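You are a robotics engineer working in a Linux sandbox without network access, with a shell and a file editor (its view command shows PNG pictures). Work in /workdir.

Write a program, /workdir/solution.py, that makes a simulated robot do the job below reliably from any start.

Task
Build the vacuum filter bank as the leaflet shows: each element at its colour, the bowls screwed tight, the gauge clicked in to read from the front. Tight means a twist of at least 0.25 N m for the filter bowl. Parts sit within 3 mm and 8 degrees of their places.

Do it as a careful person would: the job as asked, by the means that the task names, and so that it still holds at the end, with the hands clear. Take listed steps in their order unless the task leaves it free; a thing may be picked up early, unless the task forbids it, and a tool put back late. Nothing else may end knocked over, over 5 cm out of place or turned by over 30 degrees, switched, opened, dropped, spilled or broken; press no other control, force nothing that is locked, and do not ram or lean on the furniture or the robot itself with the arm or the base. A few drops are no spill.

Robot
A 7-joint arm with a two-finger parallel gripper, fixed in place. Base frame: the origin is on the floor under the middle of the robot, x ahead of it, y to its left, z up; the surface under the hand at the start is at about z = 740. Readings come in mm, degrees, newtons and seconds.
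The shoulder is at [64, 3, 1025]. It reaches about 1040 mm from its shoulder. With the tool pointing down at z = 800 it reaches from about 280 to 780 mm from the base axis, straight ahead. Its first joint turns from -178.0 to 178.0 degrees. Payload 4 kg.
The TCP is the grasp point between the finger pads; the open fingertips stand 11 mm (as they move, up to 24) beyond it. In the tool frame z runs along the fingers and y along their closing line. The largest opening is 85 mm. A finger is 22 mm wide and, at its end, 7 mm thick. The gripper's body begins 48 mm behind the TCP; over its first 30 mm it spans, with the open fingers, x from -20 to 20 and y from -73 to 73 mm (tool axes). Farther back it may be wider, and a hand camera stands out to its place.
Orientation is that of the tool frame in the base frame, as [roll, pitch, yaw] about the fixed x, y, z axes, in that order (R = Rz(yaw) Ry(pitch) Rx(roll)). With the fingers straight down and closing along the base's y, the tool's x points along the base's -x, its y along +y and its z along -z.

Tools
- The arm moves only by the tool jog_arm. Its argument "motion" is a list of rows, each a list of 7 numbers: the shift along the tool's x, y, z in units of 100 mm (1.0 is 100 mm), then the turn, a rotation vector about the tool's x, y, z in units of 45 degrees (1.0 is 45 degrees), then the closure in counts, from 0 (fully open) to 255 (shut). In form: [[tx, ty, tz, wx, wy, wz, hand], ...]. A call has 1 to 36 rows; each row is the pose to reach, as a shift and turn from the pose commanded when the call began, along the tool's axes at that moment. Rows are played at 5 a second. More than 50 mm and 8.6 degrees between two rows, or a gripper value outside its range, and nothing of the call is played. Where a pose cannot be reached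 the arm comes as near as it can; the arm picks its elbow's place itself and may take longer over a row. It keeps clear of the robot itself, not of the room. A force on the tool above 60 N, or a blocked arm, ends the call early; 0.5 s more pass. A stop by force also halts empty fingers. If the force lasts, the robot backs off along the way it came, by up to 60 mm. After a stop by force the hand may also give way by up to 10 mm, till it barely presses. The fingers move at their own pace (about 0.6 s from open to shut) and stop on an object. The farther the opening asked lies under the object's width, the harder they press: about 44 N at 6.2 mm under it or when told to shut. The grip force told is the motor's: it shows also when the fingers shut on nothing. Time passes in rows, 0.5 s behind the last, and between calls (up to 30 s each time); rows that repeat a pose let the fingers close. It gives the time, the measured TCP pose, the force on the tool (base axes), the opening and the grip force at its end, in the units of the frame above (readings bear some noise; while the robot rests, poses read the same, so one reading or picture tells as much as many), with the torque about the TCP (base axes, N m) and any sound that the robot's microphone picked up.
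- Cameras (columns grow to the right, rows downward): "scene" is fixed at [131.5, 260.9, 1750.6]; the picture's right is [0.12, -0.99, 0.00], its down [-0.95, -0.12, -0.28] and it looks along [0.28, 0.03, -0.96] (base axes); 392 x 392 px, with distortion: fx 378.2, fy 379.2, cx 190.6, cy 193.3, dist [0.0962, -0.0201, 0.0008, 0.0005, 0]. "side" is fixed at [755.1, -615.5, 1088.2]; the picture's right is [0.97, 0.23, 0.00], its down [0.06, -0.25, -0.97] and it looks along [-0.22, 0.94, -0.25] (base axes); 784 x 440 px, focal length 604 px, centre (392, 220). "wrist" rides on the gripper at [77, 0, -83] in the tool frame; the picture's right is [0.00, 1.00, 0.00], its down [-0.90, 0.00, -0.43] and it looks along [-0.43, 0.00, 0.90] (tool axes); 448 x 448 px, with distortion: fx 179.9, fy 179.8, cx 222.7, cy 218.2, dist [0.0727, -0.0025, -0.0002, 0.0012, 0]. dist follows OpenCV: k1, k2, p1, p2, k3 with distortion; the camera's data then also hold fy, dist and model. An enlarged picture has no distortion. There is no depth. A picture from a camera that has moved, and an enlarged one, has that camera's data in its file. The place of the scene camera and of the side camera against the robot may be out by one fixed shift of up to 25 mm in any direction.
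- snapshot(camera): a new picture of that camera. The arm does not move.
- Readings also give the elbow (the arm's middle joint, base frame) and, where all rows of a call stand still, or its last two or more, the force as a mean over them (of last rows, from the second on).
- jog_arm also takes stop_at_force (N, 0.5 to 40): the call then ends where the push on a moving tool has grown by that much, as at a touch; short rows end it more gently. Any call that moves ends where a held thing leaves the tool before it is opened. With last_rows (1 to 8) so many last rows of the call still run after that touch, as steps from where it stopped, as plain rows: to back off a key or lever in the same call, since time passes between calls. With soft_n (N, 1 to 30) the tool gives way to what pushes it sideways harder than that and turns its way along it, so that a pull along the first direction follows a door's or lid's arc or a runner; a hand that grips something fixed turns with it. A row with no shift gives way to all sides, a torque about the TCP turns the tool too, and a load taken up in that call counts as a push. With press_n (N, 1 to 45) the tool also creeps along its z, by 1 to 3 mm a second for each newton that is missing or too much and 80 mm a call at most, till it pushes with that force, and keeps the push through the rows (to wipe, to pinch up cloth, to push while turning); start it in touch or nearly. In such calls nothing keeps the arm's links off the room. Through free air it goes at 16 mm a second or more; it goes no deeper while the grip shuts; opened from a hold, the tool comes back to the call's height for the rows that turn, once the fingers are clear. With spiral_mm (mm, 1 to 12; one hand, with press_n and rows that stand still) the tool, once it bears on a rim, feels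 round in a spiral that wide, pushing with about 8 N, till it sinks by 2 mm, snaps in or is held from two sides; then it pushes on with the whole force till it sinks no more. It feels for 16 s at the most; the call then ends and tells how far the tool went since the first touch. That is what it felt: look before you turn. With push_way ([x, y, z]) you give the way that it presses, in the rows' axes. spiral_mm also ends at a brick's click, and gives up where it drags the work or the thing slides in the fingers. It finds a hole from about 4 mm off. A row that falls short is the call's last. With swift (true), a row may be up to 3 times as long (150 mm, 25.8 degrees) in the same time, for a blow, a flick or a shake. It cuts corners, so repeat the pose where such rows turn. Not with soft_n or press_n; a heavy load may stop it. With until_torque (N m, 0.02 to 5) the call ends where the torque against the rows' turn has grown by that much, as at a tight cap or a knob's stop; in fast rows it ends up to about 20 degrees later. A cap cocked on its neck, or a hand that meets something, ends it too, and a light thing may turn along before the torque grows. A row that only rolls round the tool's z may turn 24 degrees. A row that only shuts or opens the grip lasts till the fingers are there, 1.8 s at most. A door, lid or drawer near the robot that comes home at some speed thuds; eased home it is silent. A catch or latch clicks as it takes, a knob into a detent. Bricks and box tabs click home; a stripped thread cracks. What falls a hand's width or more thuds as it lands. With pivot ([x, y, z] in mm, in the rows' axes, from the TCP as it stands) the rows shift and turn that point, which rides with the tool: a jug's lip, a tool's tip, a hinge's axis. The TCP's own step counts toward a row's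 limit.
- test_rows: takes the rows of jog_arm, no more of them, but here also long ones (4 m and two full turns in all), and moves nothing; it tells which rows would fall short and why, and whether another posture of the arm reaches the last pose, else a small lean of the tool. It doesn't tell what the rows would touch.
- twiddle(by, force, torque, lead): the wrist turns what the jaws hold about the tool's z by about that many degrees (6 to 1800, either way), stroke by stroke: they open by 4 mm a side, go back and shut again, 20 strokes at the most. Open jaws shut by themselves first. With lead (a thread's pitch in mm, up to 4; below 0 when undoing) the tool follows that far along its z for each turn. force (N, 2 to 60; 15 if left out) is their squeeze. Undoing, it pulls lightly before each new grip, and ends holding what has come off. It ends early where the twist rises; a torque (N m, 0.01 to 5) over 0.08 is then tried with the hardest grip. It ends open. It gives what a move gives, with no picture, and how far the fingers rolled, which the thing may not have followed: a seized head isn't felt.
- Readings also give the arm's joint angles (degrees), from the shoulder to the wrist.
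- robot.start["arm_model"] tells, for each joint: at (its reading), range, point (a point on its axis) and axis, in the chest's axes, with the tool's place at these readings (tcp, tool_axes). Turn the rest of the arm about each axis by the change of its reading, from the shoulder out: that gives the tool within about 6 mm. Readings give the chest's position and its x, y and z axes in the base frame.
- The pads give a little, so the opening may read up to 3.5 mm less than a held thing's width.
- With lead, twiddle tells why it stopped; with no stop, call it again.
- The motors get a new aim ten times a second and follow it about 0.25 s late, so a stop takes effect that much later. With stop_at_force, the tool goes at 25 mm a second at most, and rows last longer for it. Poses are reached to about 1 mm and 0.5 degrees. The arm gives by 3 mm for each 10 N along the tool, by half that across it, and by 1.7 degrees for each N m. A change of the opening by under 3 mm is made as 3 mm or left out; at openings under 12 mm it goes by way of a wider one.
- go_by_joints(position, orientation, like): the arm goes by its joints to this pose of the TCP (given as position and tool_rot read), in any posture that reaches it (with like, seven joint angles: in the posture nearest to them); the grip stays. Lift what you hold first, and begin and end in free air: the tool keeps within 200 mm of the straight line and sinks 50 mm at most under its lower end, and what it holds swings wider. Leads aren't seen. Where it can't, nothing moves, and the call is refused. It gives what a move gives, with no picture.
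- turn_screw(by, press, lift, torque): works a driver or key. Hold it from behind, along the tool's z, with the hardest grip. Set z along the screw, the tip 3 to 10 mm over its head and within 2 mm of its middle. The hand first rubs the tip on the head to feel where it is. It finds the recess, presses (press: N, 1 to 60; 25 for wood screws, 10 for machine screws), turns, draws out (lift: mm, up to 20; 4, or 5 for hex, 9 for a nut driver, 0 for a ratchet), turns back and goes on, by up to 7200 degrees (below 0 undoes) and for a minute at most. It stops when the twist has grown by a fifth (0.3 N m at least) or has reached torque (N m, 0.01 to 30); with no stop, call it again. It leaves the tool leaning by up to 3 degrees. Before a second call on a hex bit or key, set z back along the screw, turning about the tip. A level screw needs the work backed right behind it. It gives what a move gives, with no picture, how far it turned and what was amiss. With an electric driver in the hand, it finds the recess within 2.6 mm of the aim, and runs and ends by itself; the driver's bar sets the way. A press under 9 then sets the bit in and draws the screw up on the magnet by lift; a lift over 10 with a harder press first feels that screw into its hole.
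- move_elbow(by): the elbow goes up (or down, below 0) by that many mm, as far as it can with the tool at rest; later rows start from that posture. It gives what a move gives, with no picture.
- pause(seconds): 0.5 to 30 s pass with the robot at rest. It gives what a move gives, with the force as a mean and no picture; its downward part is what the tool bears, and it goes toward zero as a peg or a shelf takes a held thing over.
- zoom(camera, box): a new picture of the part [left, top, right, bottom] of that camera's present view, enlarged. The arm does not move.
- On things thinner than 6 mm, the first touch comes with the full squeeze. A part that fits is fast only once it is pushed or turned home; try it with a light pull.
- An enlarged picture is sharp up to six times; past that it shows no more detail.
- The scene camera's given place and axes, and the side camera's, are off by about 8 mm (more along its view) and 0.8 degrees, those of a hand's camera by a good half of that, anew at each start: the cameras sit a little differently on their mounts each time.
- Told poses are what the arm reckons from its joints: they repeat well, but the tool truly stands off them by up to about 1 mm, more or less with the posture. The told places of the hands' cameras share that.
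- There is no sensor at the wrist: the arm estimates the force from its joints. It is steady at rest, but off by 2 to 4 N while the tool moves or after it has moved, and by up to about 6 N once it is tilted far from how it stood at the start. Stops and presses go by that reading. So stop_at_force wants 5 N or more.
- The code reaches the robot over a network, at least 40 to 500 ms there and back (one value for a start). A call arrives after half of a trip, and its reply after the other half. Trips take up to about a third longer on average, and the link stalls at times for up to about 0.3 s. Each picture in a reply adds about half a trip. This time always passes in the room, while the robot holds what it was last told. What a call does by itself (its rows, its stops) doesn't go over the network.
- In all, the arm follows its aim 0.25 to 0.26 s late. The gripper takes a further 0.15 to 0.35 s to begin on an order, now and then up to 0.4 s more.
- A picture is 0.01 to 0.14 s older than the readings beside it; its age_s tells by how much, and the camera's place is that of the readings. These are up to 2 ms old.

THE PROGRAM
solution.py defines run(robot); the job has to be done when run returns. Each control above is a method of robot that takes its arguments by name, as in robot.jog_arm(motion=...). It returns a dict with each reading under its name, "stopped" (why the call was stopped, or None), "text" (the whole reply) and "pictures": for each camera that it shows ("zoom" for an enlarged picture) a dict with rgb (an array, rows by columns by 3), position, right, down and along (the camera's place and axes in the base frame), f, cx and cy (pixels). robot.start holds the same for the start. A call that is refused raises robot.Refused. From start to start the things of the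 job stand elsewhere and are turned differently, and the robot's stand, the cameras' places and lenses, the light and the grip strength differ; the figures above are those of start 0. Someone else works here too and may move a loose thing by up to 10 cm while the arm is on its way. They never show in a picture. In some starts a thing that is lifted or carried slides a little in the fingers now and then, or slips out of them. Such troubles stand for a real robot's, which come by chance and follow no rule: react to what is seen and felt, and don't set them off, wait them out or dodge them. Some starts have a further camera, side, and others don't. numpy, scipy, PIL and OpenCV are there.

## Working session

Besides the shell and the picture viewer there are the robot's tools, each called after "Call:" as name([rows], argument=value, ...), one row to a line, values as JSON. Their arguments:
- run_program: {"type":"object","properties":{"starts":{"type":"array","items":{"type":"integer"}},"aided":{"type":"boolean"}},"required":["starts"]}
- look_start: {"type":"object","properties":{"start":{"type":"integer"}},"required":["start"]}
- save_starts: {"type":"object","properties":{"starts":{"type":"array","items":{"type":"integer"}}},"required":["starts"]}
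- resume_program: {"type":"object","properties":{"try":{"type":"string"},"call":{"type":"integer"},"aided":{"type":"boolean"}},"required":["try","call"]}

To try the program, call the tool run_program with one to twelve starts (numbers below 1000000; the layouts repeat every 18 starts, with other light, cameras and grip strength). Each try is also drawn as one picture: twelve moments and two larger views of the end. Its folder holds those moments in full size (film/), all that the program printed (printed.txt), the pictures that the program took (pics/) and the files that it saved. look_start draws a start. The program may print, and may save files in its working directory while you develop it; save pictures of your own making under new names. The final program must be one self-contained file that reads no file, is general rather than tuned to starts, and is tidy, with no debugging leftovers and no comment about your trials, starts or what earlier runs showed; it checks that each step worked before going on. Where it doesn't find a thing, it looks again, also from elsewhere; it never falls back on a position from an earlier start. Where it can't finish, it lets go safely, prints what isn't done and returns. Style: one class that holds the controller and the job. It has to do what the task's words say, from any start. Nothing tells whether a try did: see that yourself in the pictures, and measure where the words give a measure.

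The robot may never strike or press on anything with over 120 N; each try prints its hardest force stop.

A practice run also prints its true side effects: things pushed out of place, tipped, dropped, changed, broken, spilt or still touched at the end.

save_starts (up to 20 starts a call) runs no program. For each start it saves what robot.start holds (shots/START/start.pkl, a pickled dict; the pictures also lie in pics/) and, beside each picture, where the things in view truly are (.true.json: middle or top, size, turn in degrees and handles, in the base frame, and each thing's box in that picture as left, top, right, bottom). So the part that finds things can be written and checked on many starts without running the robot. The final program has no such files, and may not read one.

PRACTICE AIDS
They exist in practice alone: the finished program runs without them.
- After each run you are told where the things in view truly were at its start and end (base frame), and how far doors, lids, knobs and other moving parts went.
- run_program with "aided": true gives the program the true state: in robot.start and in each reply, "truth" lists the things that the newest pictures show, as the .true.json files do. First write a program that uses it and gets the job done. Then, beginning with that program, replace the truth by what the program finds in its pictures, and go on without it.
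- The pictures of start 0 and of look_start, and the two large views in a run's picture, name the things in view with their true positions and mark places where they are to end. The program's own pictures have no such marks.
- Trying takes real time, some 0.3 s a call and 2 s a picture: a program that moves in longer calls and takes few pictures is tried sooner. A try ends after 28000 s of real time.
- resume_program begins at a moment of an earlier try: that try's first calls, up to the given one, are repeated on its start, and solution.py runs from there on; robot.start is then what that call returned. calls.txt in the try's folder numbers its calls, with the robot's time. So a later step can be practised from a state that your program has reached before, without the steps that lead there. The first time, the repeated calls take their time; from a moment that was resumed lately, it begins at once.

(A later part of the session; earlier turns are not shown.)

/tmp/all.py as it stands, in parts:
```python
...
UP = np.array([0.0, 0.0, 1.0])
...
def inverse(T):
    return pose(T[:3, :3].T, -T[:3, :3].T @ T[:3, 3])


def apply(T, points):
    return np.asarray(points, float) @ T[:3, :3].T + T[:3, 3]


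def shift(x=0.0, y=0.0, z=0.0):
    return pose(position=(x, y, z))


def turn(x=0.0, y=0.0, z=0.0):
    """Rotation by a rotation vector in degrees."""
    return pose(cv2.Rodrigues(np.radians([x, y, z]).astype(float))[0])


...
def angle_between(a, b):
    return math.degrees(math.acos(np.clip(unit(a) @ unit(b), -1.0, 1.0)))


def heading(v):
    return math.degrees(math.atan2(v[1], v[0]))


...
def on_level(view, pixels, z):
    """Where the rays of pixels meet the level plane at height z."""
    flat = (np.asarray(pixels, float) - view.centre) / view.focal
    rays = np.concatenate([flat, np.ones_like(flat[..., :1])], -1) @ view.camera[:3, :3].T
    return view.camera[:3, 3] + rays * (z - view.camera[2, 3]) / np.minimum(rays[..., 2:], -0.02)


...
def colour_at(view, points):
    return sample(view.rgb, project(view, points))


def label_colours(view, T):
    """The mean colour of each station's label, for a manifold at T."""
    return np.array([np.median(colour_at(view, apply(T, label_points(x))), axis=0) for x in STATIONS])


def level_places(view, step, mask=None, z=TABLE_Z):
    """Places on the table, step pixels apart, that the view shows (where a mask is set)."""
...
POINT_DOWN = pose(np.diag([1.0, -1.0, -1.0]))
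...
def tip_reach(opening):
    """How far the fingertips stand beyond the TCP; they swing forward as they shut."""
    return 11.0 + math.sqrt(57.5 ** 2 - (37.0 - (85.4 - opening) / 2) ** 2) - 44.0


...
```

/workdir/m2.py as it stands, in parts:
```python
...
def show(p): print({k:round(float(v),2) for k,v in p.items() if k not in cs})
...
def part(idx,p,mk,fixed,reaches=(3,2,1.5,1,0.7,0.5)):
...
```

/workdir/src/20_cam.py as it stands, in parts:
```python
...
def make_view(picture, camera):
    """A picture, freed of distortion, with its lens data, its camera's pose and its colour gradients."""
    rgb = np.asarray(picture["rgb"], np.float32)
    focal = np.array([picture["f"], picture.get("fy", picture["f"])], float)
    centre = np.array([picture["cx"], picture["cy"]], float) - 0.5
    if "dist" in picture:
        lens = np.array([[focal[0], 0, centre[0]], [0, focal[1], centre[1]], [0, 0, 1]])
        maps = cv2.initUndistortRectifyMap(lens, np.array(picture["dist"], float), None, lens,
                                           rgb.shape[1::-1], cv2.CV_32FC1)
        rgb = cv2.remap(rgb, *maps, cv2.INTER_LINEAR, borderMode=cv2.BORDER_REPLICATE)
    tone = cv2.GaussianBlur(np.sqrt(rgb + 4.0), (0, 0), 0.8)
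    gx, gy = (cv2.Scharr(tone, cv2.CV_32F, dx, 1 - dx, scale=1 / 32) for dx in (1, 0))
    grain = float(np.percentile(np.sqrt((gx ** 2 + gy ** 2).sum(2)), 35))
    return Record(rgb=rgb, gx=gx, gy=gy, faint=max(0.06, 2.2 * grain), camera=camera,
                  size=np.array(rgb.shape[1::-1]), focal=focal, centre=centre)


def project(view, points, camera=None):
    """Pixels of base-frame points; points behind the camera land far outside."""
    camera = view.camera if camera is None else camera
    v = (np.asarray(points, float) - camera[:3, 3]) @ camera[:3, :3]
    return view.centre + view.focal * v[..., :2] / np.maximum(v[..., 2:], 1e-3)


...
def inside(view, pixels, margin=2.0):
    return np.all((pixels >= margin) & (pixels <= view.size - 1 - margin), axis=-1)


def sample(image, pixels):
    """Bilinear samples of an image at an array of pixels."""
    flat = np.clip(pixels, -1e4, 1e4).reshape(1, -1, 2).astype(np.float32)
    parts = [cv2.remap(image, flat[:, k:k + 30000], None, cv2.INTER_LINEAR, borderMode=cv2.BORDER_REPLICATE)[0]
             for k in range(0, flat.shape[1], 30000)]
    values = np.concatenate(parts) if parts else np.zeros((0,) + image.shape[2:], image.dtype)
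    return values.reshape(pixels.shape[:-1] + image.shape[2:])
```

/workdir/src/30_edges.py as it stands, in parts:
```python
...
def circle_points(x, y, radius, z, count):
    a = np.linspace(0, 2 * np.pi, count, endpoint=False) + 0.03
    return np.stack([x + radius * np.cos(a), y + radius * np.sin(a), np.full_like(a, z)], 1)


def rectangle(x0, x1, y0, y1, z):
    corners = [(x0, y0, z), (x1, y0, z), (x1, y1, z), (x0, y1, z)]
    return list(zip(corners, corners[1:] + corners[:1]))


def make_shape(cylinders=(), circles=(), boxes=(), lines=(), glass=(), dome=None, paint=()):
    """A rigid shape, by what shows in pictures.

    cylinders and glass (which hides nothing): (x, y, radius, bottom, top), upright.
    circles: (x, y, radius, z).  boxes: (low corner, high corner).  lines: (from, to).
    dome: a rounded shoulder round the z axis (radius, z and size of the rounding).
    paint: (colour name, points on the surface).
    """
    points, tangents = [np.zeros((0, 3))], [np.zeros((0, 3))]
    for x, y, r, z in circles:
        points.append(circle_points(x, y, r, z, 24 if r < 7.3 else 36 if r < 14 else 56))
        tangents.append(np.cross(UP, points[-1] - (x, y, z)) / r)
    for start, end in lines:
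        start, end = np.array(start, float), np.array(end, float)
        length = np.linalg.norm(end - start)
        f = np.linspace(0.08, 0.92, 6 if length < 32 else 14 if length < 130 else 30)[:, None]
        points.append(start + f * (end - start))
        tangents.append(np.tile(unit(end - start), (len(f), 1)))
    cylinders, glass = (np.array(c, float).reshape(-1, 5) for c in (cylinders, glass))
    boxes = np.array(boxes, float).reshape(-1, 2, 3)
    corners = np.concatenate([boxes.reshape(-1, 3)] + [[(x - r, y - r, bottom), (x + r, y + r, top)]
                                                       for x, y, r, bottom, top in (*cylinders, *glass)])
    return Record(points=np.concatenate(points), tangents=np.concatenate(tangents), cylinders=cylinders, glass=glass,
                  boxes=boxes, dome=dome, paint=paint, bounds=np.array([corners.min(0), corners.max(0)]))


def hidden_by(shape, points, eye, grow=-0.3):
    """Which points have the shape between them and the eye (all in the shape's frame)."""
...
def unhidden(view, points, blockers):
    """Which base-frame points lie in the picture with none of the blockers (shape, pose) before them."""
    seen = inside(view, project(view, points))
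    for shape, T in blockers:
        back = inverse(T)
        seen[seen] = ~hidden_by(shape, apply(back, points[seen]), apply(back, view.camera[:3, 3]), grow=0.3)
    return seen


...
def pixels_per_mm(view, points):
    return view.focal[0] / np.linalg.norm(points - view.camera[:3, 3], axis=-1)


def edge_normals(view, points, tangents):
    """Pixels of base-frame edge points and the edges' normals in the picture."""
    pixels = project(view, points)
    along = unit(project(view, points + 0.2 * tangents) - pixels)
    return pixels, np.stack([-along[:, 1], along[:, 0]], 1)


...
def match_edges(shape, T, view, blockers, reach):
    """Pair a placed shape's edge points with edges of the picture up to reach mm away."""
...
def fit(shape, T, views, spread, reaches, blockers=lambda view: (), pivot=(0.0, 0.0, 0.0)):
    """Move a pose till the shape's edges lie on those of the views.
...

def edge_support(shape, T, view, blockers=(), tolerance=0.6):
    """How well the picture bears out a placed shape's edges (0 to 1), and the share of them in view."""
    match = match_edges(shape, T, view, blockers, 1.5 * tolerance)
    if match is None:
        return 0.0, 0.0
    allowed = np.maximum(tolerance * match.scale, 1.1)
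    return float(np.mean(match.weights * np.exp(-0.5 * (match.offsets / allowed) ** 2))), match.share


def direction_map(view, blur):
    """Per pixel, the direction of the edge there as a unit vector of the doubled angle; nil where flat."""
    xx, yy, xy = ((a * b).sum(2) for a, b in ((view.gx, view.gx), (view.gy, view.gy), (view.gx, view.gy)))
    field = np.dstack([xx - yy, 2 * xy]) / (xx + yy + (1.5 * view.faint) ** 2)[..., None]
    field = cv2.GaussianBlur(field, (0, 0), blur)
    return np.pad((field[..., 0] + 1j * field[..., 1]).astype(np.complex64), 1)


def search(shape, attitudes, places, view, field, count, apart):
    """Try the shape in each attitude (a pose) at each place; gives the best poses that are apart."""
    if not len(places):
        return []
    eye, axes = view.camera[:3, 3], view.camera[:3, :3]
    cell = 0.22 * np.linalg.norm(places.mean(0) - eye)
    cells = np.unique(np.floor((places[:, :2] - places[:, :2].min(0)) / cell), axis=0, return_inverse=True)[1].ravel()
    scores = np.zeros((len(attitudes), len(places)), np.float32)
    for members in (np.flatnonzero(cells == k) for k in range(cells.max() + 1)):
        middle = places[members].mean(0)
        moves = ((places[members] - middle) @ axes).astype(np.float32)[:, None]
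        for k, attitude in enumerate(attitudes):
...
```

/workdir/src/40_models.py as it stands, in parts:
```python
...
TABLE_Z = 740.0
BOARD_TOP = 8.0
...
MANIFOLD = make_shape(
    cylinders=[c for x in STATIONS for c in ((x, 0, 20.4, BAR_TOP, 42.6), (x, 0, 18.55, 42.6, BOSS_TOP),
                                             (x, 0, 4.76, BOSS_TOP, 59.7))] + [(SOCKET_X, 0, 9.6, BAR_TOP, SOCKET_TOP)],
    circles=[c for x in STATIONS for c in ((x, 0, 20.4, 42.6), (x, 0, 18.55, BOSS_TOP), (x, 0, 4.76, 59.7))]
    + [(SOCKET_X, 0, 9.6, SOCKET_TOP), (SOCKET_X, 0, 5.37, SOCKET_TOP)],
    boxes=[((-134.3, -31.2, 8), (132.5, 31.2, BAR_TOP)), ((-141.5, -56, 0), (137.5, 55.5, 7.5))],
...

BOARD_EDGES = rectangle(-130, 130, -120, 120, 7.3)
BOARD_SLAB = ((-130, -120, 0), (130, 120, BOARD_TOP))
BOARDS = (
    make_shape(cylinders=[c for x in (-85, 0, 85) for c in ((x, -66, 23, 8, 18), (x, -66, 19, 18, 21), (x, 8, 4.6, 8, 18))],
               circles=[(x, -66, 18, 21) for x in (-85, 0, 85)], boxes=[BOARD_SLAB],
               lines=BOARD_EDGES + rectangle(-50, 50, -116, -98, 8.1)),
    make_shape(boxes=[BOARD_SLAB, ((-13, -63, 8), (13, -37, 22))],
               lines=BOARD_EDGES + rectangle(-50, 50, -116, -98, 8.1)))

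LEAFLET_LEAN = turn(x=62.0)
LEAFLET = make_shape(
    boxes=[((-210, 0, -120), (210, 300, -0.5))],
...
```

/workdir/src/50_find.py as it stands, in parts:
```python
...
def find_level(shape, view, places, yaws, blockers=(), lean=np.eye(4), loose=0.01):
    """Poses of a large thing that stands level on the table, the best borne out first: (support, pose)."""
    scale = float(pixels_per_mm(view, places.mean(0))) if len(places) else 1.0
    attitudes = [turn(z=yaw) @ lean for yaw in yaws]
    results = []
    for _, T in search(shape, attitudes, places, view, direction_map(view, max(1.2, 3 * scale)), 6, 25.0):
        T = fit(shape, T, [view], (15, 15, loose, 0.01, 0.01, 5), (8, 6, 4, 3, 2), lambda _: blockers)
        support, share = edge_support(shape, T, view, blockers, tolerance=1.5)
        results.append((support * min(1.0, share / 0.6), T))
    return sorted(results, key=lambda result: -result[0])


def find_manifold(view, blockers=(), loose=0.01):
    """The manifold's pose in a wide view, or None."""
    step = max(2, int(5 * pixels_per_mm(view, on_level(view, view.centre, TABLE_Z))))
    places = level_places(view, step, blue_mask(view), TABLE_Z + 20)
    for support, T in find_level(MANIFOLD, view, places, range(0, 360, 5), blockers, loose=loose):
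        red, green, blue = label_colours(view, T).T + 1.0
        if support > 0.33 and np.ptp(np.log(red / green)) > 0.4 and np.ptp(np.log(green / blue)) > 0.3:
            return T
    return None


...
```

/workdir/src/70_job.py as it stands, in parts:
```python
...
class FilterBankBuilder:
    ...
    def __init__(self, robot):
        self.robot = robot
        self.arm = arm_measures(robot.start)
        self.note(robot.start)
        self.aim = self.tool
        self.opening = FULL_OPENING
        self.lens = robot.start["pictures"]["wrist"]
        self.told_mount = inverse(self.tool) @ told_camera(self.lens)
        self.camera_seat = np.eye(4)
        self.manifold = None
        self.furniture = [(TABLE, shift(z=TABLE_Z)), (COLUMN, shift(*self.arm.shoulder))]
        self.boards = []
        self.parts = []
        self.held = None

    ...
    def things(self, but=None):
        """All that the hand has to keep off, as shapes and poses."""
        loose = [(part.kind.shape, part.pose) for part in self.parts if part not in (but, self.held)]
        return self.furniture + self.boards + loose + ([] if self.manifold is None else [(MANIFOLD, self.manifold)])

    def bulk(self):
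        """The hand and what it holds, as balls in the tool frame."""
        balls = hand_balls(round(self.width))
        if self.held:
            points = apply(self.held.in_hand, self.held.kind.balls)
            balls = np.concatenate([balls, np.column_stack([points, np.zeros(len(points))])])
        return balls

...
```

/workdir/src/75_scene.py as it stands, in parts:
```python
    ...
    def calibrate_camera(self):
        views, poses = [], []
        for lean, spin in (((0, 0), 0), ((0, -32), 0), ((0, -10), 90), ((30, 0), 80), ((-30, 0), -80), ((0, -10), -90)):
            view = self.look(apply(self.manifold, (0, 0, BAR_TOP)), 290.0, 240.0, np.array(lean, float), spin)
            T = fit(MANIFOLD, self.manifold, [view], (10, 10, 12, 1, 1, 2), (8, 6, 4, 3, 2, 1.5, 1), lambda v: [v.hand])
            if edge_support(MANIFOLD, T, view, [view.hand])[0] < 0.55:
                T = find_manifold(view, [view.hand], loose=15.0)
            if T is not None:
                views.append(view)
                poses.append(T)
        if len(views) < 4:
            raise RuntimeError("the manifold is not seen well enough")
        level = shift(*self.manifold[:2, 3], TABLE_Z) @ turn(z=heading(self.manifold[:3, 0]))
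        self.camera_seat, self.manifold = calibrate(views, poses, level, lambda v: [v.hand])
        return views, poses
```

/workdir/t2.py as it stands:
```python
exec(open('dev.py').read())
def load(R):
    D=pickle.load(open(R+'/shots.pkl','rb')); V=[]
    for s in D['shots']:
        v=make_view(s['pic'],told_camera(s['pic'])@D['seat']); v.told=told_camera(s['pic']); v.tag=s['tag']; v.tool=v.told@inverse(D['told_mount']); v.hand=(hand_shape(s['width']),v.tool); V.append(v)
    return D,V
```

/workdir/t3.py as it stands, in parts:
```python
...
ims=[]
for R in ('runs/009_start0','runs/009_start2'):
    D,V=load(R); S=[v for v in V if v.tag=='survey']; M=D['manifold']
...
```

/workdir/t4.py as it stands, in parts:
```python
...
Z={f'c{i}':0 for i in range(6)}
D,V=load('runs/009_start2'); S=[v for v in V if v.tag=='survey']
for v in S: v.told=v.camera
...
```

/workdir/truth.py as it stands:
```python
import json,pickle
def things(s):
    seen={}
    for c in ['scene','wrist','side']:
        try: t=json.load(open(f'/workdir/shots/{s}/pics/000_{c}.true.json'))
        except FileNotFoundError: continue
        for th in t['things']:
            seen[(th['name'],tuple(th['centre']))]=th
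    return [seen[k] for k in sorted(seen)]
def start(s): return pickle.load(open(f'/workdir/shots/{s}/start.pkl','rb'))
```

```bash
cd /workdir; python3 - <<'E'
s=open('src/40_models.py').read()
a=s.index('BOARD_EDGES'); b=s.index('LEAFLET_LEAN')
s=s[:a]+'''BOARD_SLAB = ((-130, -120, 0), (130, 120, BOARD_TOP))
BOARD_EDGES = rectangle(-129.6, 129.6, -119.6, 119.6, 7.3) + rectangle(-55.1, 55.1, -117.3, -105, 8.1)
RING_STANDS = [(x, -66) for x in (-85, 0, 85)]
GAUGE_REST = (0.0, -50.0, 22.0)
RING_BOARD = make_shape(
    cylinders=[c for x, y in RING_STANDS for c in ((x, y, 23, 8, 18), (x, y, 18, 18, 21), (x, 8, 4.5, 8, 17.5))],
    circles=[(x, y, 18.1, 21) for x, y in RING_STANDS], boxes=[BOARD_SLAB], lines=BOARD_EDGES)
BOWL_BOARD = make_shape(boxes=[BOARD_SLAB, ((-13, -63, 8), (13, -37, 22))], lines=BOARD_EDGES)

'''+s[b:]
open('src/40_models.py','w').write(s)
s=open('src/30_edges.py').read()
s=s.replace(", dome=None, paint=()):",", dome=None):").replace("    paint: (colour name, points on the surface).\n","").replace("dome=dome, paint=paint,","dome=dome,")
open('src/30_edges.py','w').write(s)
E
cat > src/45_parts.py <<'E'


def make_kind(name, shape, width, holds, rests, paint, either_way=False):
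    """A kind of part.

    holds: the stretch of its axis where the jaws may take it.  rests: the tilts that it can come to rest in.
    paint: circles (radius, z) on the surface that bears its colour.  either_way: its two ends are alike.
    """
    skin = [circle_points(0, 0, r, z, 16) for _, _, r, bottom, top in (*shape.cylinders, *shape.glass)
            for z in np.linspace(bottom, top, 2 + int((top - bottom) / 10))]
    return Record(name=name, shape=shape, width=width, height=shape.bounds[1, 2], holds=holds, rests=rests,
                  either_way=either_way, middle=np.array([0.0, 0.0, shape.bounds[1, 2] / 2]), skin=np.concatenate(skin),
                  paint=np.concatenate([circle_points(0, 0, r, z, 24) for r, z in paint]))


def hollow(outer, inner, height):
    return make_shape(cylinders=[(0, 0, outer, 0, height)],
                      circles=[(0, 0, r, z) for r in (outer, inner) for z in (0, height)])


RING = make_kind("seal ring", hollow(26.0, 20.8, 5.0), 52.0, (0, 5), (0,), [(23.4, 0), (23.4, 5)], either_way=True)
TUBE = make_kind("core tube", hollow(8.0, 5.2, 50.0), 16.0, (0, 50), (0, 90), [(6.5, 0), (6.5, 50)], either_way=True)
ELEMENT = make_kind("filter element", hollow(16.45, 8.7, 42.0), 32.9, (0, 42), (0, 90),
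                    [(12.5, 0), (16.2, 21), (12.5, 42)], either_way=True)
BOWL = make_kind("filter bowl", make_shape(
    cylinders=[(0, 0, 25.8, 0, 12.1)], glass=[(0, 0, 24.5, 12.1, 60), (0, 0, 22, 60, 68.4)], dome=(15.5, 60, 9),
    circles=[(0, 0, r, z) for r in (25.8, 21.0) for z in (0, 12.1)]),
    49.0, (13, 60), (0, 91, 180), [(23.4, 0), (25.8, 6), (23.4, 12.1)])
GAUGE = make_kind("vacuum gauge", make_shape(
    cylinders=[(0, 0, 20, 17.5, 34), (0, 0, 18, 34, 35), (0, 0, 7, 11, 17.5), (0, 0, 4.9, 0, 11)],
    circles=[(0, 0, 18, 35), (0, 0, 20, 34), (0, 0, 20, 17.5), (0, 0, 4.9, 0)]),
    40.0, (17.5, 34), (0, 50, 90, 180), [(5, 35), (12, 35)])
KINDS = (RING, TUBE, ELEMENT, BOWL, GAUGE)


def resting(kind, tilt):
    """A part's pose at that tilt, with its middle over the origin and its lowest point at height nil."""
    T = turn(y=tilt) @ shift(*-kind.middle)
    return shift(z=-apply(T, kind.skin)[:, 2].min()) @ T
E
sed -i 's/kind.balls/kind.skin/' src/70_job.py
cat > t5.py <<'E'
exec(open('t2.py').read())
import truth,time
def ground(points,fixtures):
    z=np.full(len(points),TABLE_Z)
    for shape,T in fixtures:
        local=apply(inverse(T),points)
        for low,high in shape.boxes:
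            on=np.all((local[:,:2]>low[:2])&(local[:,:2]<high[:2]),1)
            z[on]=np.maximum(z[on],TABLE_Z+high[2])
    return z
def cands(view,kind,fixtures,blockers):
    scale=float(pixels_per_mm(view,on_level(view,view.centre,TABLE_Z)))
    field=direction_map(view,max(1.0,1.2*scale))
    out=[]
    for tilt in kind.rests:
        rest=resting(kind,tilt); lift=apply(rest,kind.middle)[2]
        places=level_places(view,max(2,round((1.8 if kind is TUBE and tilt==0 else 2.8)*scale)),None,TABLE_Z+lift)
        places[:,2]=ground(places,fixtures)
        yaws=[0] if tilt%180==0 else range(0,180 if kind.either_way else 360,10)
        for score,T in search(kind.shape,[turn(z=y)@rest for y in yaws],places,view,field,6,0.6*kind.width):
            lean=0.01 if tilt%180==0 else 4
            T=fit(kind.shape,T,[view],(4,4,6,lean,lean,6),(3,2,1.5,1),lambda v:blockers,kind.middle)
            sup,share=edge_support(kind.shape,T,view,blockers,0.6)
            P=kind.paint[~hidden_by(kind.shape,kind.paint,apply(inverse(T),view.camera[:3,3]))]
            col=np.median(colour_at(view,apply(T,P)),0) if len(P) else np.ones(3)
            out.append((sup,share,score,tilt,T,col))
    return sorted(out,key=lambda r:-r[0])
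for R,s in (('runs/009_start0',0),('runs/009_start2',2)):
    D,V=load(R); S=[v for v in V if v.tag=='survey']; M=D['manifold']; TT=truth.things(s)
    B={0:[(267.2,436.9,-44.8),(705.2,-1.4,-44.8)],2:[(160,543,-45.5),(605.6,111.3,-48.8)]}[s]
    fx=[(MANIFOLD,M)]+[(sh,shift(x,y,740)@turn(z=a)) for sh,(x,y,a) in zip((RING_BOARD,BOWL_BOARD),B)]
    white=label_colours(S[1],M)[0]; print('labels',label_colours(S[1],M).round())
    for v in (S[0],S[2]):
        for kind in KINDS:
            t=time.time(); C=cands(v,kind,fx,[v.hand]); print(kind.name,round(time.time()-t,1))
            nf=0
            for sup,share,score,tilt,T,col in C:
                c=apply(T,kind.middle); near=min(TT,key=lambda t:np.linalg.norm(c[:2]-t['centre'][:2])); e=c-near['centre']
                ok=kind.name in near['name'] and np.linalg.norm(e)<10 and abs(near['tilt']-tilt)<20
                nf+=not ok
                if ok or nf<3: print('   ','OK ' if ok else '   ',round(sup,2),round(share,2),round(score,2),tilt,near['name'][:14],e.round(),(col/white).round(2))
E
python3 t5.py 2>&1 | tail -130
```

```text
labels [[155. 152. 142.]
 [166. 141.  47.]
 [ 64. 117.  76.]]
seal ring 0.2
    OK  0.89 1.0 0.94 0 seal ring [-0. -0. -0.] [0.78 0.3  0.24]
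    OK  0.89 1.0 0.95 0 seal ring [-0. -0. -1.] [0.86 0.35 0.3 ]
    OK  0.82 1.0 0.94 0 seal ring [ 0. -1. -2.] [0.88 0.39 0.34]
        0.52 0.46 0.35 0 white filter e [ 34. -82.   2.] [0.4  0.43 0.48]
        0.3 1.0 0.54 0 green filter e [ 0.  4. -9.] [0.34 0.44 0.54]
core tube 1.2
    OK  0.82 1.0 0.7 0 core tube [ 0. -1. -6.] [1.36 1.37 1.47]
    OK  0.74 1.0 0.66 0 core tube [-2. -3. -5.] [0.7  0.7  0.74]
        0.74 0.93 0.63 90 white filter e [  7. -65.   8.] [0.66 0.68 0.72]
        0.72 0.82 0.58 90 white filter e [ 15. -74.  10.] [0.71 0.73 0.75]
filter element 1.2
    OK  0.92 1.0 0.84 0 green filter e [ 0. -0. -5.] [0.3  0.64 0.4 ]
    OK  0.92 1.0 0.9 0 yellow filter  [-1.  0. -3.] [0.87 0.71 0.15]
    OK  0.75 1.0 0.72 0 white filter e [ 1. -0. -4.] [1.13 1.11 1.11]
        0.53 1.0 0.52 0 seal ring [ 1. 13.  8.] [0.97 0.95 0.94]
        0.5 1.0 0.6 0 seal ring [6. 8. 9.] [0.93 0.92 0.9 ]
filter bowl 1.9
        0.68 0.65 0.45 91 white filter e [  8. -67.  38.] [0.71 0.72 0.73]
        0.66 1.0 0.79 0 seal ring [ 0.  0. 25.] [0.85 0.34 0.3 ]
vacuum gauge 4.7
        0.76 1.0 0.91 50 seal ring [ 0. -7. -2.] [0.98 0.97 0.95]
        0.76 1.0 0.88 50 seal ring [-2. -8. -3.] [0.94 0.93 0.91]
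seal ring 0.1
        0.58 1.0 0.71 0 vacuum gauge [ -5.  -3. -17.] [0.42 0.52 0.63]
        0.52 0.93 0.63 0 filter manifol [ 33. -39.   1.] [0.26 0.32 0.37]
core tube 1.2
        0.72 1.0 0.54 90 filter bowl [ -0.  10. -37.] [0.43 0.46 0.52]
        0.68 1.0 0.53 90 filter bowl [-17.   5. -17.] [0.3  0.35 0.42]
filter element 1.3
        0.72 1.0 0.56 90 filter bowl [-2.  4. -1.] [0.41 0.45 0.49]
        0.66 1.0 0.55 90 parts board [-12.  -8.   2.] [0.33 0.39 0.47]
filter bowl 2.5
    OK  0.74 1.0 0.68 91 filter bowl [-1. -0.  4.] [0.26 0.3  0.35]
    OK  0.72 0.99 0.59 91 filter bowl [-0.  0.  0.] [0.32 0.33 0.36]
        0.66 0.94 0.53 91 filter bowl [-94.  53.  14.] [0.26 0.33 0.38]
        0.66 1.0 0.59 91 filter bowl [-104.   42.   16.] [0.28 0.39 0.39]
    OK  0.54 1.0 0.71 0 filter bowl [ 1. -3. -7.] [0.32 0.38 0.43]
vacuum gauge 3.7
        0.68 0.89 0.52 90 filter manifol [ 10. -88.   2.] [0.23 0.37 0.34]
        0.65 0.84 0.53 90 filter manifol [102. -44.  -1.] [0.3  0.37 0.42]
    OK  0.56 1.0 0.81 0 vacuum gauge [-0. -2. -6.] [1.33 1.32 1.35]
labels [[176. 178. 170.]
 [178. 153.  56.]
 [ 74. 134.  90.]]
seal ring 0.2
    OK  0.88 1.0 0.89 0 seal ring [-2.  0. -1.] [0.93 0.39 0.33]
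    OK  0.88 1.0 0.88 0 seal ring [-1.  1. -0.] [0.85 0.33 0.27]
    OK  0.83 1.0 0.89 0 seal ring [-3. -0. -0.] [0.98 0.43 0.39]
        0.43 0.62 0.36 0 filter manifol [-17.  16.   3.] [0.47 0.5  0.5 ]
        0.4 1.0 0.53 0 filter manifol [-62.  72.  -5.] [0.54 0.58 0.65]
core tube 1.7
    OK  0.83 1.0 0.73 0 core tube [-2.  0. -9.] [0.78 0.8  0.84]
        0.72 0.7 0.49 90 seal ring [ -90. -102.  -12.] [0.27 0.26 0.28]
        0.65 0.89 0.51 90 filter manifol [-35.  26.   8.] [0.76 0.71 0.48]
    OK  0.61 1.0 0.36 0 core tube [-5.  0. -8.] [0.69 0.69 0.72]
    OK  0.6 1.0 0.53 0 core tube [-3.  1. -4.] [0.7  0.69 0.73]
filter element 1.7
    OK  0.91 1.0 0.86 0 yellow filter  [-0.  1. -3.] [0.95 0.78 0.18]
    OK  0.83 1.0 0.74 0 green filter e [-0. -1. -5.] [0.32 0.7  0.44]
    OK  0.82 1.0 0.76 0 white filter e [-2. -1. -0.] [1.19 1.17 1.18]
        0.54 1.0 0.58 0 seal ring [ 3.  7. 10.] [1.   0.98 0.96]
        0.48 1.0 0.52 0 seal ring [-3. 12. 11.] [1.05 1.03 1.02]
filter bowl 3.5
        0.67 1.0 0.72 0 seal ring [-2.  1. 26.] [0.9  0.37 0.32]
        0.62 1.0 0.69 0 seal ring [-0.  2. 26.] [0.83 0.33 0.27]
vacuum gauge 8.2
        0.73 1.0 0.87 50 seal ring [-2. -9. -3.] [1.06 1.04 1.04]
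        0.72 0.81 0.47 90 core tube [57. 12.  2.] [0.66 0.62 0.46]
seal ring 0.2
        0.61 0.66 0.45 0 filter bowl [ -0.  -1. -30.] [0.38 0.4  0.45]
        0.55 1.0 0.55 0 filter bowl [  2.   2. -39.] [0.33 0.36 0.42]
core tube 1.2
        0.78 0.64 0.45 90 vacuum gauge [-244.  -60.   -1.] [0.2  0.21 0.22]
        0.62 1.0 0.45 90 vacuum gauge [ 18.  -1. -16.] [0.63 0.62 0.68]
filter element 1.3
        0.69 0.96 0.52 90 vacuum gauge [-223.  -79.   -2.] [0.32 0.32 0.35]
        0.61 1.0 0.41 90 filter manifol [  17. -138.  -14.] [0.54 0.56 0.61]
filter bowl 3.0
        0.73 1.0 0.35 91 vacuum gauge [-33. -50.  -8.] [0.73 0.79 0.87]
    OK  0.66 0.82 0.47 0 filter bowl [ 1.  1. -1.] [0.35 0.39 0.46]
    OK  0.63 1.0 0.52 91 filter bowl [ 1. -0.  0.] [0.32 0.35 0.4 ]
        0.59 0.88 0.36 91 filter manifol [ 67. -92.  31.] [0.29 0.45 0.42]
    OK  0.5 0.57 0.38 0 filter bowl [-4. -1.  3.] [0.39 0.46 0.56]
vacuum gauge 5.8
    OK  0.7 1.0 0.6 50 vacuum gauge [ 1.  2. -4.] [1.01 1.   1.03]
        0.59 0.84 0.48 90 filter manifol [ 25. -75.  23.] [0.01 0.01 0.01]
        0.55 1.0 0.4 90 vacuum gauge [-211. -116.    1.] [0.29 0.29 0.32]
```

```bash
cd /workdir; python3 - <<'E'
s=open('src/30_edges.py').read()
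s=s.replace('''    seen = inside(view, project(view, points))
    for shape, T in blockers:''','''    pixels = project(view, points)
    seen = inside(view, pixels) & (sample(view.open, pixels) > 0.5)
    for shape, T in blockers:''')
a=s.index('def edge_support'); b=s.index('def direction_map')
s=s[:a]+'''def edge_support(shape, T, view, blockers=(), tolerance=0.6):
    """How well the picture bears out a placed shape's edges, from 0 to 1.

    Edges of every direction have to be there, and a good share of the shape has to be in view.
    """
    match = match_edges(shape, T, view, blockers, 1.5 * tolerance)
    if match is None:
        return 0.0
    borne = match.weights * np.exp(-0.5 * (match.offsets / np.maximum(tolerance * match.scale, 1.1)) ** 2)
    by_direction = np.linalg.solve(match.normals.T @ match.normals + np.eye(2), (match.normals.T * borne) @ match.normals)
    return float((borne.mean() + np.linalg.eigvals(by_direction).real.min()) / 2 * min(1.0, match.share / 0.6))


def blanked(view, things):
    """A copy of a view in which placed shapes, but for broad slabs, show no edges."""
    free = view.open.copy()
    for shape, T in things:
        pieces = [np.array(list(itertools.product(*box.T))) for box in shape.boxes if (box[1] - box[0])[1] < 200]
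        pieces += [np.concatenate([circle_points(x, y, r, z, 16) for z in (bottom, top)])
                   for x, y, r, bottom, top in (*shape.cylinders, *shape.glass)]
        for points in (apply(T, piece) for piece in pieces):
            hull = cv2.convexHull(np.clip(project(view, points), -4000, 4000).round().astype(np.int32))
            cv2.fillConvexPoly(free, hull, 0.0)
            cv2.polylines(free, [hull], True, 0.0, int(min(3 + 2 * pixels_per_mm(view, points[0]), 15)))
    return Record(**{**vars(view), "open": free, "gx": view.gx * free[..., None], "gy": view.gy * free[..., None]})


'''+s[b:]
open('src/30_edges.py','w').write(s)
s=open('src/20_cam.py').read()
s=s.replace('''    if "dist" in picture:''','''    shown = np.ones(rgb.shape[:2], np.float32)
    if "dist" in picture:''')
s=s.replace('''borderMode=cv2.BORDER_REPLICATE)
    tone''','''borderMode=cv2.BORDER_REPLICATE)
        shown = cv2.remap(shown, *maps, cv2.INTER_NEAREST)
    tone''')
s=s.replace("return Record(rgb=rgb, gx","return Record(rgb=rgb, open=shown, gx")
open('src/20_cam.py','w').write(s)
s=open('src/40_models.py').read()
s=s.replace("BOARD_SLAB = ((-130, -120, 0), (130, 120, BOARD_TOP))","BOARD_BOXES = [((-130, -120, 0), (130, 120, BOARD_TOP)), ((-55, -117, BOARD_TOP), (55, -105, BOARD_TOP + 0.1))]")
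s=s.replace("boxes=[BOARD_SLAB]","boxes=BOARD_BOXES").replace("boxes=[BOARD_SLAB, ((-13, -63, 8), (13, -37, 22))]","boxes=BOARD_BOXES + [((-13, -63, 8), (13, -37, 22))]")
open('src/40_models.py','w').write(s)
s=open('src/50_find.py').read()
s=s.replace('''        support, share = edge_support(shape, T, view, blockers, tolerance=1.5)
        results.append((support * min(1.0, share / 0.6), T))''','''        results.append((edge_support(shape, T, view, blockers, tolerance=1.5), T))''')
s=s.replace("support > 0.33","support > 0.4")
s+='''

def ground(points, fixtures):
    """The height of what lies under each point: the table or a fixed thing on it."""
    z = np.full(len(points), TABLE_Z)
    for shape, T in fixtures:
        local = apply(inverse(T), points)[:, :2]
        for low, high in shape.boxes:
            over = np.all((local > low[:2]) & (local < high[:2]), axis=1)
            z[over] = np.maximum(z[over], TABLE_Z + high[2])
    return z


def tint(colour):
    """A colour's red and blue against its green, whatever its brightness."""
    red, green, blue = np.moveaxis(np.asarray(colour) + 0.02, -1, 0)
    return np.stack([np.log(red / green), np.log(blue / green)], -1)


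def part_colour(kind, T, view, blockers=()):
    """The colour that a part at T shows, or None where its coloured surface is out of sight."""
    points = apply(T, kind.paint[~hidden_by(kind.shape, kind.paint, apply(inverse(T), view.camera[:3, 3]))])
    points = points[unhidden(view, points, blockers)] if len(points) else points
    return np.median(colour_at(view, points), axis=0) if len(points) > 5 else None


def station_for(colour, labels):
    """The number of the station whose label has this colour, or None."""
    white = labels[labels.min(1).argmax()]
    wanted = tint(labels / white)
    gaps = np.linalg.norm(tint(colour / white) - wanted, axis=1) / (0.2 + 0.45 * np.linalg.norm(wanted, axis=1))
    k = int(gaps.argmin())
    return k if gaps[k] < 1 and colour.max() > 0.35 * labels[k].max() else None


def right_colour(kind, colour, labels):
    """Whether a part of that kind can have the colour, in the light that the labels show."""
    if colour is None:
        return kind in (TUBE, GAUGE)
    if kind is ELEMENT:
        return station_for(colour, labels) is not None
    shade = colour / labels[labels.min(1).argmax()]
    if kind is RING:
        return tint(shade)[0] > 0.5
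    plain = np.linalg.norm(tint(shade)) < 0.45
    return plain and (shade.mean() < 0.6 if kind is BOWL else shade.mean() > 0.5 if kind is GAUGE else True)


def find_parts(kind, view, fixtures, labels, near=None, within=None):
    """Poses in which a view may show a part of that kind, the best borne out first: (support, pose)."""
    scale = float(pixels_per_mm(view, on_level(view, view.size / 2, TABLE_Z)))
    field, blockers, found = direction_map(view, max(1.0, 1.2 * scale)), [view.hand], []
    busy = cv2.blur(np.abs(field[1:-1, 1:-1]), (1 + int(1.3 * kind.width * scale),) * 2) > 0.06
    for tilt in kind.rests:
        rest, level = resting(kind, tilt), tilt % 180 == 0
        step = max(2, round((1.8 if level and kind is TUBE else 2.8) * scale))
        places = level_places(view, step, busy, TABLE_Z + 4 + apply(rest, kind.middle)[2])
        if near is not None:
            places = places[np.linalg.norm(places[:, :2] - near[:2], axis=1) < within]
        places[:, 2] = ground(places, fixtures)
        attitudes = [turn(z=yaw) @ rest for yaw in range(0, 1 if level else 180 if kind.either_way else 360, 10)]
        for _, T in search(kind.shape, attitudes, places, view, field, 5, 0.6 * kind.width):
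            lean = 0.01 if level else 4.0
            T = fit(kind.shape, T, [view], (4, 4, 2.0 * scale, lean, lean, 6), (3, 2, 1.5, 1), lambda _: blockers, kind.middle)
            if right_colour(kind, part_colour(kind, T, view, blockers), labels):
                found.append((edge_support(kind.shape, T, view, blockers), T))
    return sorted(found, key=lambda result: -result[0])
'''
open('src/50_find.py','w').write(s)
s=open('src/75_scene.py').read()
s=s.replace("[view.hand])[0] < 0.55","[view.hand]) < 0.55")
open('src/75_scene.py','w').write(s)
E
cat > t5.py <<'E'
exec(open('t2.py').read())
import truth,time
for R,s in (('runs/009_start0',0),('runs/009_start2',2)):
    D,V=load(R); S=[v for v in V if v.tag=='survey']; M=D['manifold']; TT=truth.things(s)
    B={0:[(267.2,436.9,-44.8),(705.2,-1.4,-44.8)],2:[(160,543,-45.5),(605.6,111.3,-48.8)]}[s]
    fx=[(MANIFOLD,M)]+[(sh,shift(x,y,740)@turn(z=a)) for sh,(x,y,a) in zip((RING_BOARD,BOWL_BOARD),B)]
    labels=label_colours(S[1],M)
    for v in S[:4]:
        known=list(fx); t=time.time(); out=[]
        for kind in (RING,ELEMENT,GAUGE,BOWL,TUBE):
            C=find_parts(kind,blanked(v,known),fx,labels)
            nf=0; o=[]
            for sup,T in C:
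                c=apply(T,kind.middle); near=min(TT,key=lambda t:np.linalg.norm(c[:2]-t['centre'][:2])); e=c-near['centre']; tilt=angle_between(T[:3,2],UP)
                ok=kind.name in near['name'] and np.linalg.norm(e[:2])<10 and abs(near['tilt']-tilt)<25
                nf+=not ok
                if ok: known.append((kind.shape,T)); o.append('OK %.2f t%d %s'%(sup,tilt,e.round()))
                elif nf<3: o.append('x %.2f t%d %s'%(sup,tilt,near['name'][-6:]))
            print('  ',kind.name[-5:],'; '.join(o))
        print(round(time.time()-t,1))
E
python3 t5.py 2>&1 | tail -130
```

```text
    ring 
   ement OK 0.91 t0 [-1.  0. -3.]; OK 0.90 t0 [ 0. -0. -3.]; OK 0.72 t0 [ 1.  0. -3.]; x 0.36 t89 lement; x 0.23 t90 lement
   gauge x 0.40 t55 e tube; x 0.35 t0 l ring
    bowl x 0.38 t179 l ring; x 0.33 t179 l ring
    tube OK 0.81 t0 [ 0. -0. -2.]; OK 0.72 t0 [-0. -1. -2.]; x 0.34 t0 lement; x 0.32 t0 e tube
9.1
    ring 
   ement x 0.33 t89 l ring; x 0.29 t88 e tube
   gauge x 0.46 t39 l ring; x 0.40 t52 l ring
    bowl x 0.47 t89 e tube; x 0.42 t90 e tube
    tube OK 0.82 t0 [-0. -1. -3.]; x 0.40 t89 e tube; x 0.38 t90 e tube
8.0
    ring 
   ement x 0.21 t0 r bowl
   gauge x 0.77 t179  gauge; OK 0.45 t0 [ 3.  2. 10.]; x 0.44 t45  gauge
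    bowl OK 0.73 t91 [-0. -0.  3.]; OK 0.70 t90 [-0.  0.  0.]; OK 0.53 t0 [ 2. -3. -3.]; x 0.49 t179 r bowl; x 0.39 t0  gauge; OK 0.35 t89 [5. 2. 0.]
    tube x 0.41 t88 r bowl; x 0.26 t0  gauge
7.8
    ring 
   ement OK 0.86 t0 [ 0.  0. -2.]; x 0.33 t0 l ring; x 0.29 t86 l ring
   gauge x 0.42 t49 l ring; x 0.38 t49 l ring
    bowl x 0.31 t179 l ring; x 0.30 t89 l ring
    tube OK 0.86 t0 [ 1. -0. -3.]; OK 0.75 t0 [ 1. -1. -2.]; x 0.50 t96 l ring; x 0.37 t96 l ring
7.7
    ring 
   ement OK 0.90 t0 [-0.  1. -3.]; OK 0.81 t0 [-2. -1. -0.]; OK 0.80 t0 [-1. -1. -4.]; x 0.34 t91 lement; x 0.32 t86 l ring
   gauge x 0.35 t47 l ring; x 0.34 t53 l ring
    bowl x 0.37 t179 l ring; x 0.34 t179 l ring
    tube OK 0.79 t0 [-2.  1. -2.]; OK 0.60 t0 [-5.  0. -8.]; OK 0.60 t0 [-2.  2. -1.]; x 0.41 t90 l ring; x 0.35 t90 e tube
8.1
    ring 
   ement x 0.38 t90 e tube; x 0.30 t98  gauge
   gauge x 0.38 t89 e tube; x 0.29 t179 e tube
    bowl x 0.43 t89 e tube; x 0.39 t90 e tube
    tube OK 0.58 t0 [-0.  1. -1.]; x 0.53 t91 e tube; x 0.52 t91 e tube
7.3
    ring 
   ement x 0.52 t83  gauge; x 0.37 t89  gauge
   gauge OK 0.72 t50 [ 1.  1. -2.]; x 0.45 t0 r bowl; x 0.41 t179  gauge
    bowl OK 0.63 t0 [ 1.  1. -0.]; OK 0.61 t91 [ 1. -0.  0.]; x 0.55 t89 r bowl; OK 0.47 t0 [-3. -1.  0.]; x 0.33 t179 r bowl
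    tube x 0.52 t83  gauge; x 0.38 t90  gauge
8.1
    ring 
   ement OK 0.85 t0 [-1. -1. -2.]; OK 0.76 t0 [-0. -3. -3.]; x 0.37 t96 l ring; x 0.34 t95 lement
   gauge x 0.38 t49 l ring; x 0.37 t49 lement
    bowl x 0.42 t179 l ring; x 0.30 t0 l ring
    tube OK 0.80 t0 [-2. -1. -1.]; OK 0.73 t0 [-3. -4. -9.]; OK 0.72 t0 [-3. -1. -2.]; x 0.39 t90 e tube; x 0.36 t89 e tube
6.4
```

```bash
cd /workdir; python3 - <<'E'
s=open('src/40_models.py').read()
s=s.replace("GAUGE_REST = (0.0, -50.0, 22.0)\n","")
s=s.replace("boxes=BOARD_BOXES + [((-13, -63, 8), (13, -37, 22))]","cylinders=[(0, -50, 17.5, 8, 22)], boxes=BOARD_BOXES")
open('src/40_models.py','w').write(s)
s=open('src/70_job.py').read()
s=s.replace("if part not in (but, self.held)]","if part is not but and part is not self.held]")
s=s.replace('''        return self.furniture + self.boards + loose + ([] if self.manifold is None else [(MANIFOLD, self.manifold)])
''','''        return self.surroundings + self.fixtures() + loose

    def fixtures(self):
        return self.boards + ([] if self.manifold is None else [(MANIFOLD, self.manifold)])
''')
s=s.replace("self.furniture = [","self.surroundings = [").replace("        self.manifold = None\n","        self.manifold = self.labels = None\n")
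open('src/70_job.py','w').write(s)
E
cat >> src/50_find.py <<'E'


def middle_of(kind, T):
    return apply(T, kind.middle)


def settle(kind, T, views, blockers, reaches=(3, 2, 1.5, 1, 0.7, 0.6)):
    """A part's pose fitted to close views; one that is nearly upright is taken to be so."""
    T = fit(kind.shape, T, views, (5, 5, 8, 12, 12, 12), reaches, blockers, kind.middle)
    if kind.either_way and T[2, 2] < 0:
        T = T @ shift(z=kind.height) @ turn(y=180)
    if angle_between(T[:3, 2], UP) < 3.5:
        T = shift(*middle_of(kind, T)) @ turn(z=heading(T[:3, 0])) @ shift(*-kind.middle)
        T = fit(kind.shape, T, views, (2, 2, 3, 0.001, 0.001, 0.001), (1, 0.7, 0.6), blockers, kind.middle)
    return T


def read_dial(T, view):
    """The gauge's pose with its -y toward the dial's foot, going by the red needle; None if that does not show."""
    angles = np.radians(np.arange(0, 360, 1.0))[:, None]
    radii = np.linspace(5, 12, 15)
    points = apply(T, np.stack([radii * np.cos(angles), radii * np.sin(angles), 0 * angles * radii + GAUGE.height], -1))
    if angle_between(T[:3, 2], view.camera[:3, 3] - T[:3, 3]) > 65 or not unhidden(view, points[:, -1], [view.hand]).all():
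        return None
    redness = tint(colour_at(view, points) + 10.0)[..., 0].mean(1)
    redness -= np.median(redness)
    if redness.max() < 0.15:
        return None
    weights = np.maximum(redness - 0.5 * redness.max(), 0.0)
    return T @ turn(z=math.degrees(np.angle(weights @ np.exp(1j * angles[:, 0]))) - NEEDLE_AT_REST)
E
cat >> src/45_parts.py <<'E'
E
sed -i 's/^KINDS = .*/NEEDLE_AT_REST = 210.0/' src/45_parts.py
cat > src/65_grip.py <<'E'


# ---------------------------------------------------------------- ways to hold a part

PAD_HALF_WIDTH, PAD_LENGTH = 11.0, 36.0


def grips_for(kind):
    """Ways to take an upright part across its axis: (tool pose in the part's frame, lean, cost)."""
    low, high = kind.holds
    axis = np.linspace(low, high, 50)[:, None] * UP
    grips = []
    for lean in range(-165, 181, 15):
        for at, depth in itertools.product(kind.grip_heights, (10, 7, 4, 2, 0, -2)):
            G = shift(z=at) @ turn(y=lean) @ POINT_DOWN @ shift(z=depth - tip_reach(kind.width))
            x, _, z = apply(inverse(G), axis).T
            behind = tip_reach(kind.width) - z
            touched = (high - low) * np.mean((np.abs(x) < PAD_HALF_WIDTH) & (behind > 0) & (behind < PAD_LENGTH))
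            if touched >= min(10.0, 0.8 * (high - low)) and (lean == 0 or depth < 10 or kind.width > 30):
                cost = 3.0 * abs(touched / min(kind.bite, high - low) - 1) ** 2 + (at != kind.grip_heights[0]) * 0.6
                grips.append((G, lean, cost + 0.03 * abs(depth - min(10, kind.bite))))
    return grips
E
python3 - <<'E'
exec(open('/workdir/dev.py').read())
print(tip_reach(16),tip_reach(26),tip_reach(52),tip_reach(62),tip_reach(85))
E
```

```text
24.453981585265268 24.03472626391749 20.79739770658057 18.63487193748039 11.181557238286658
```

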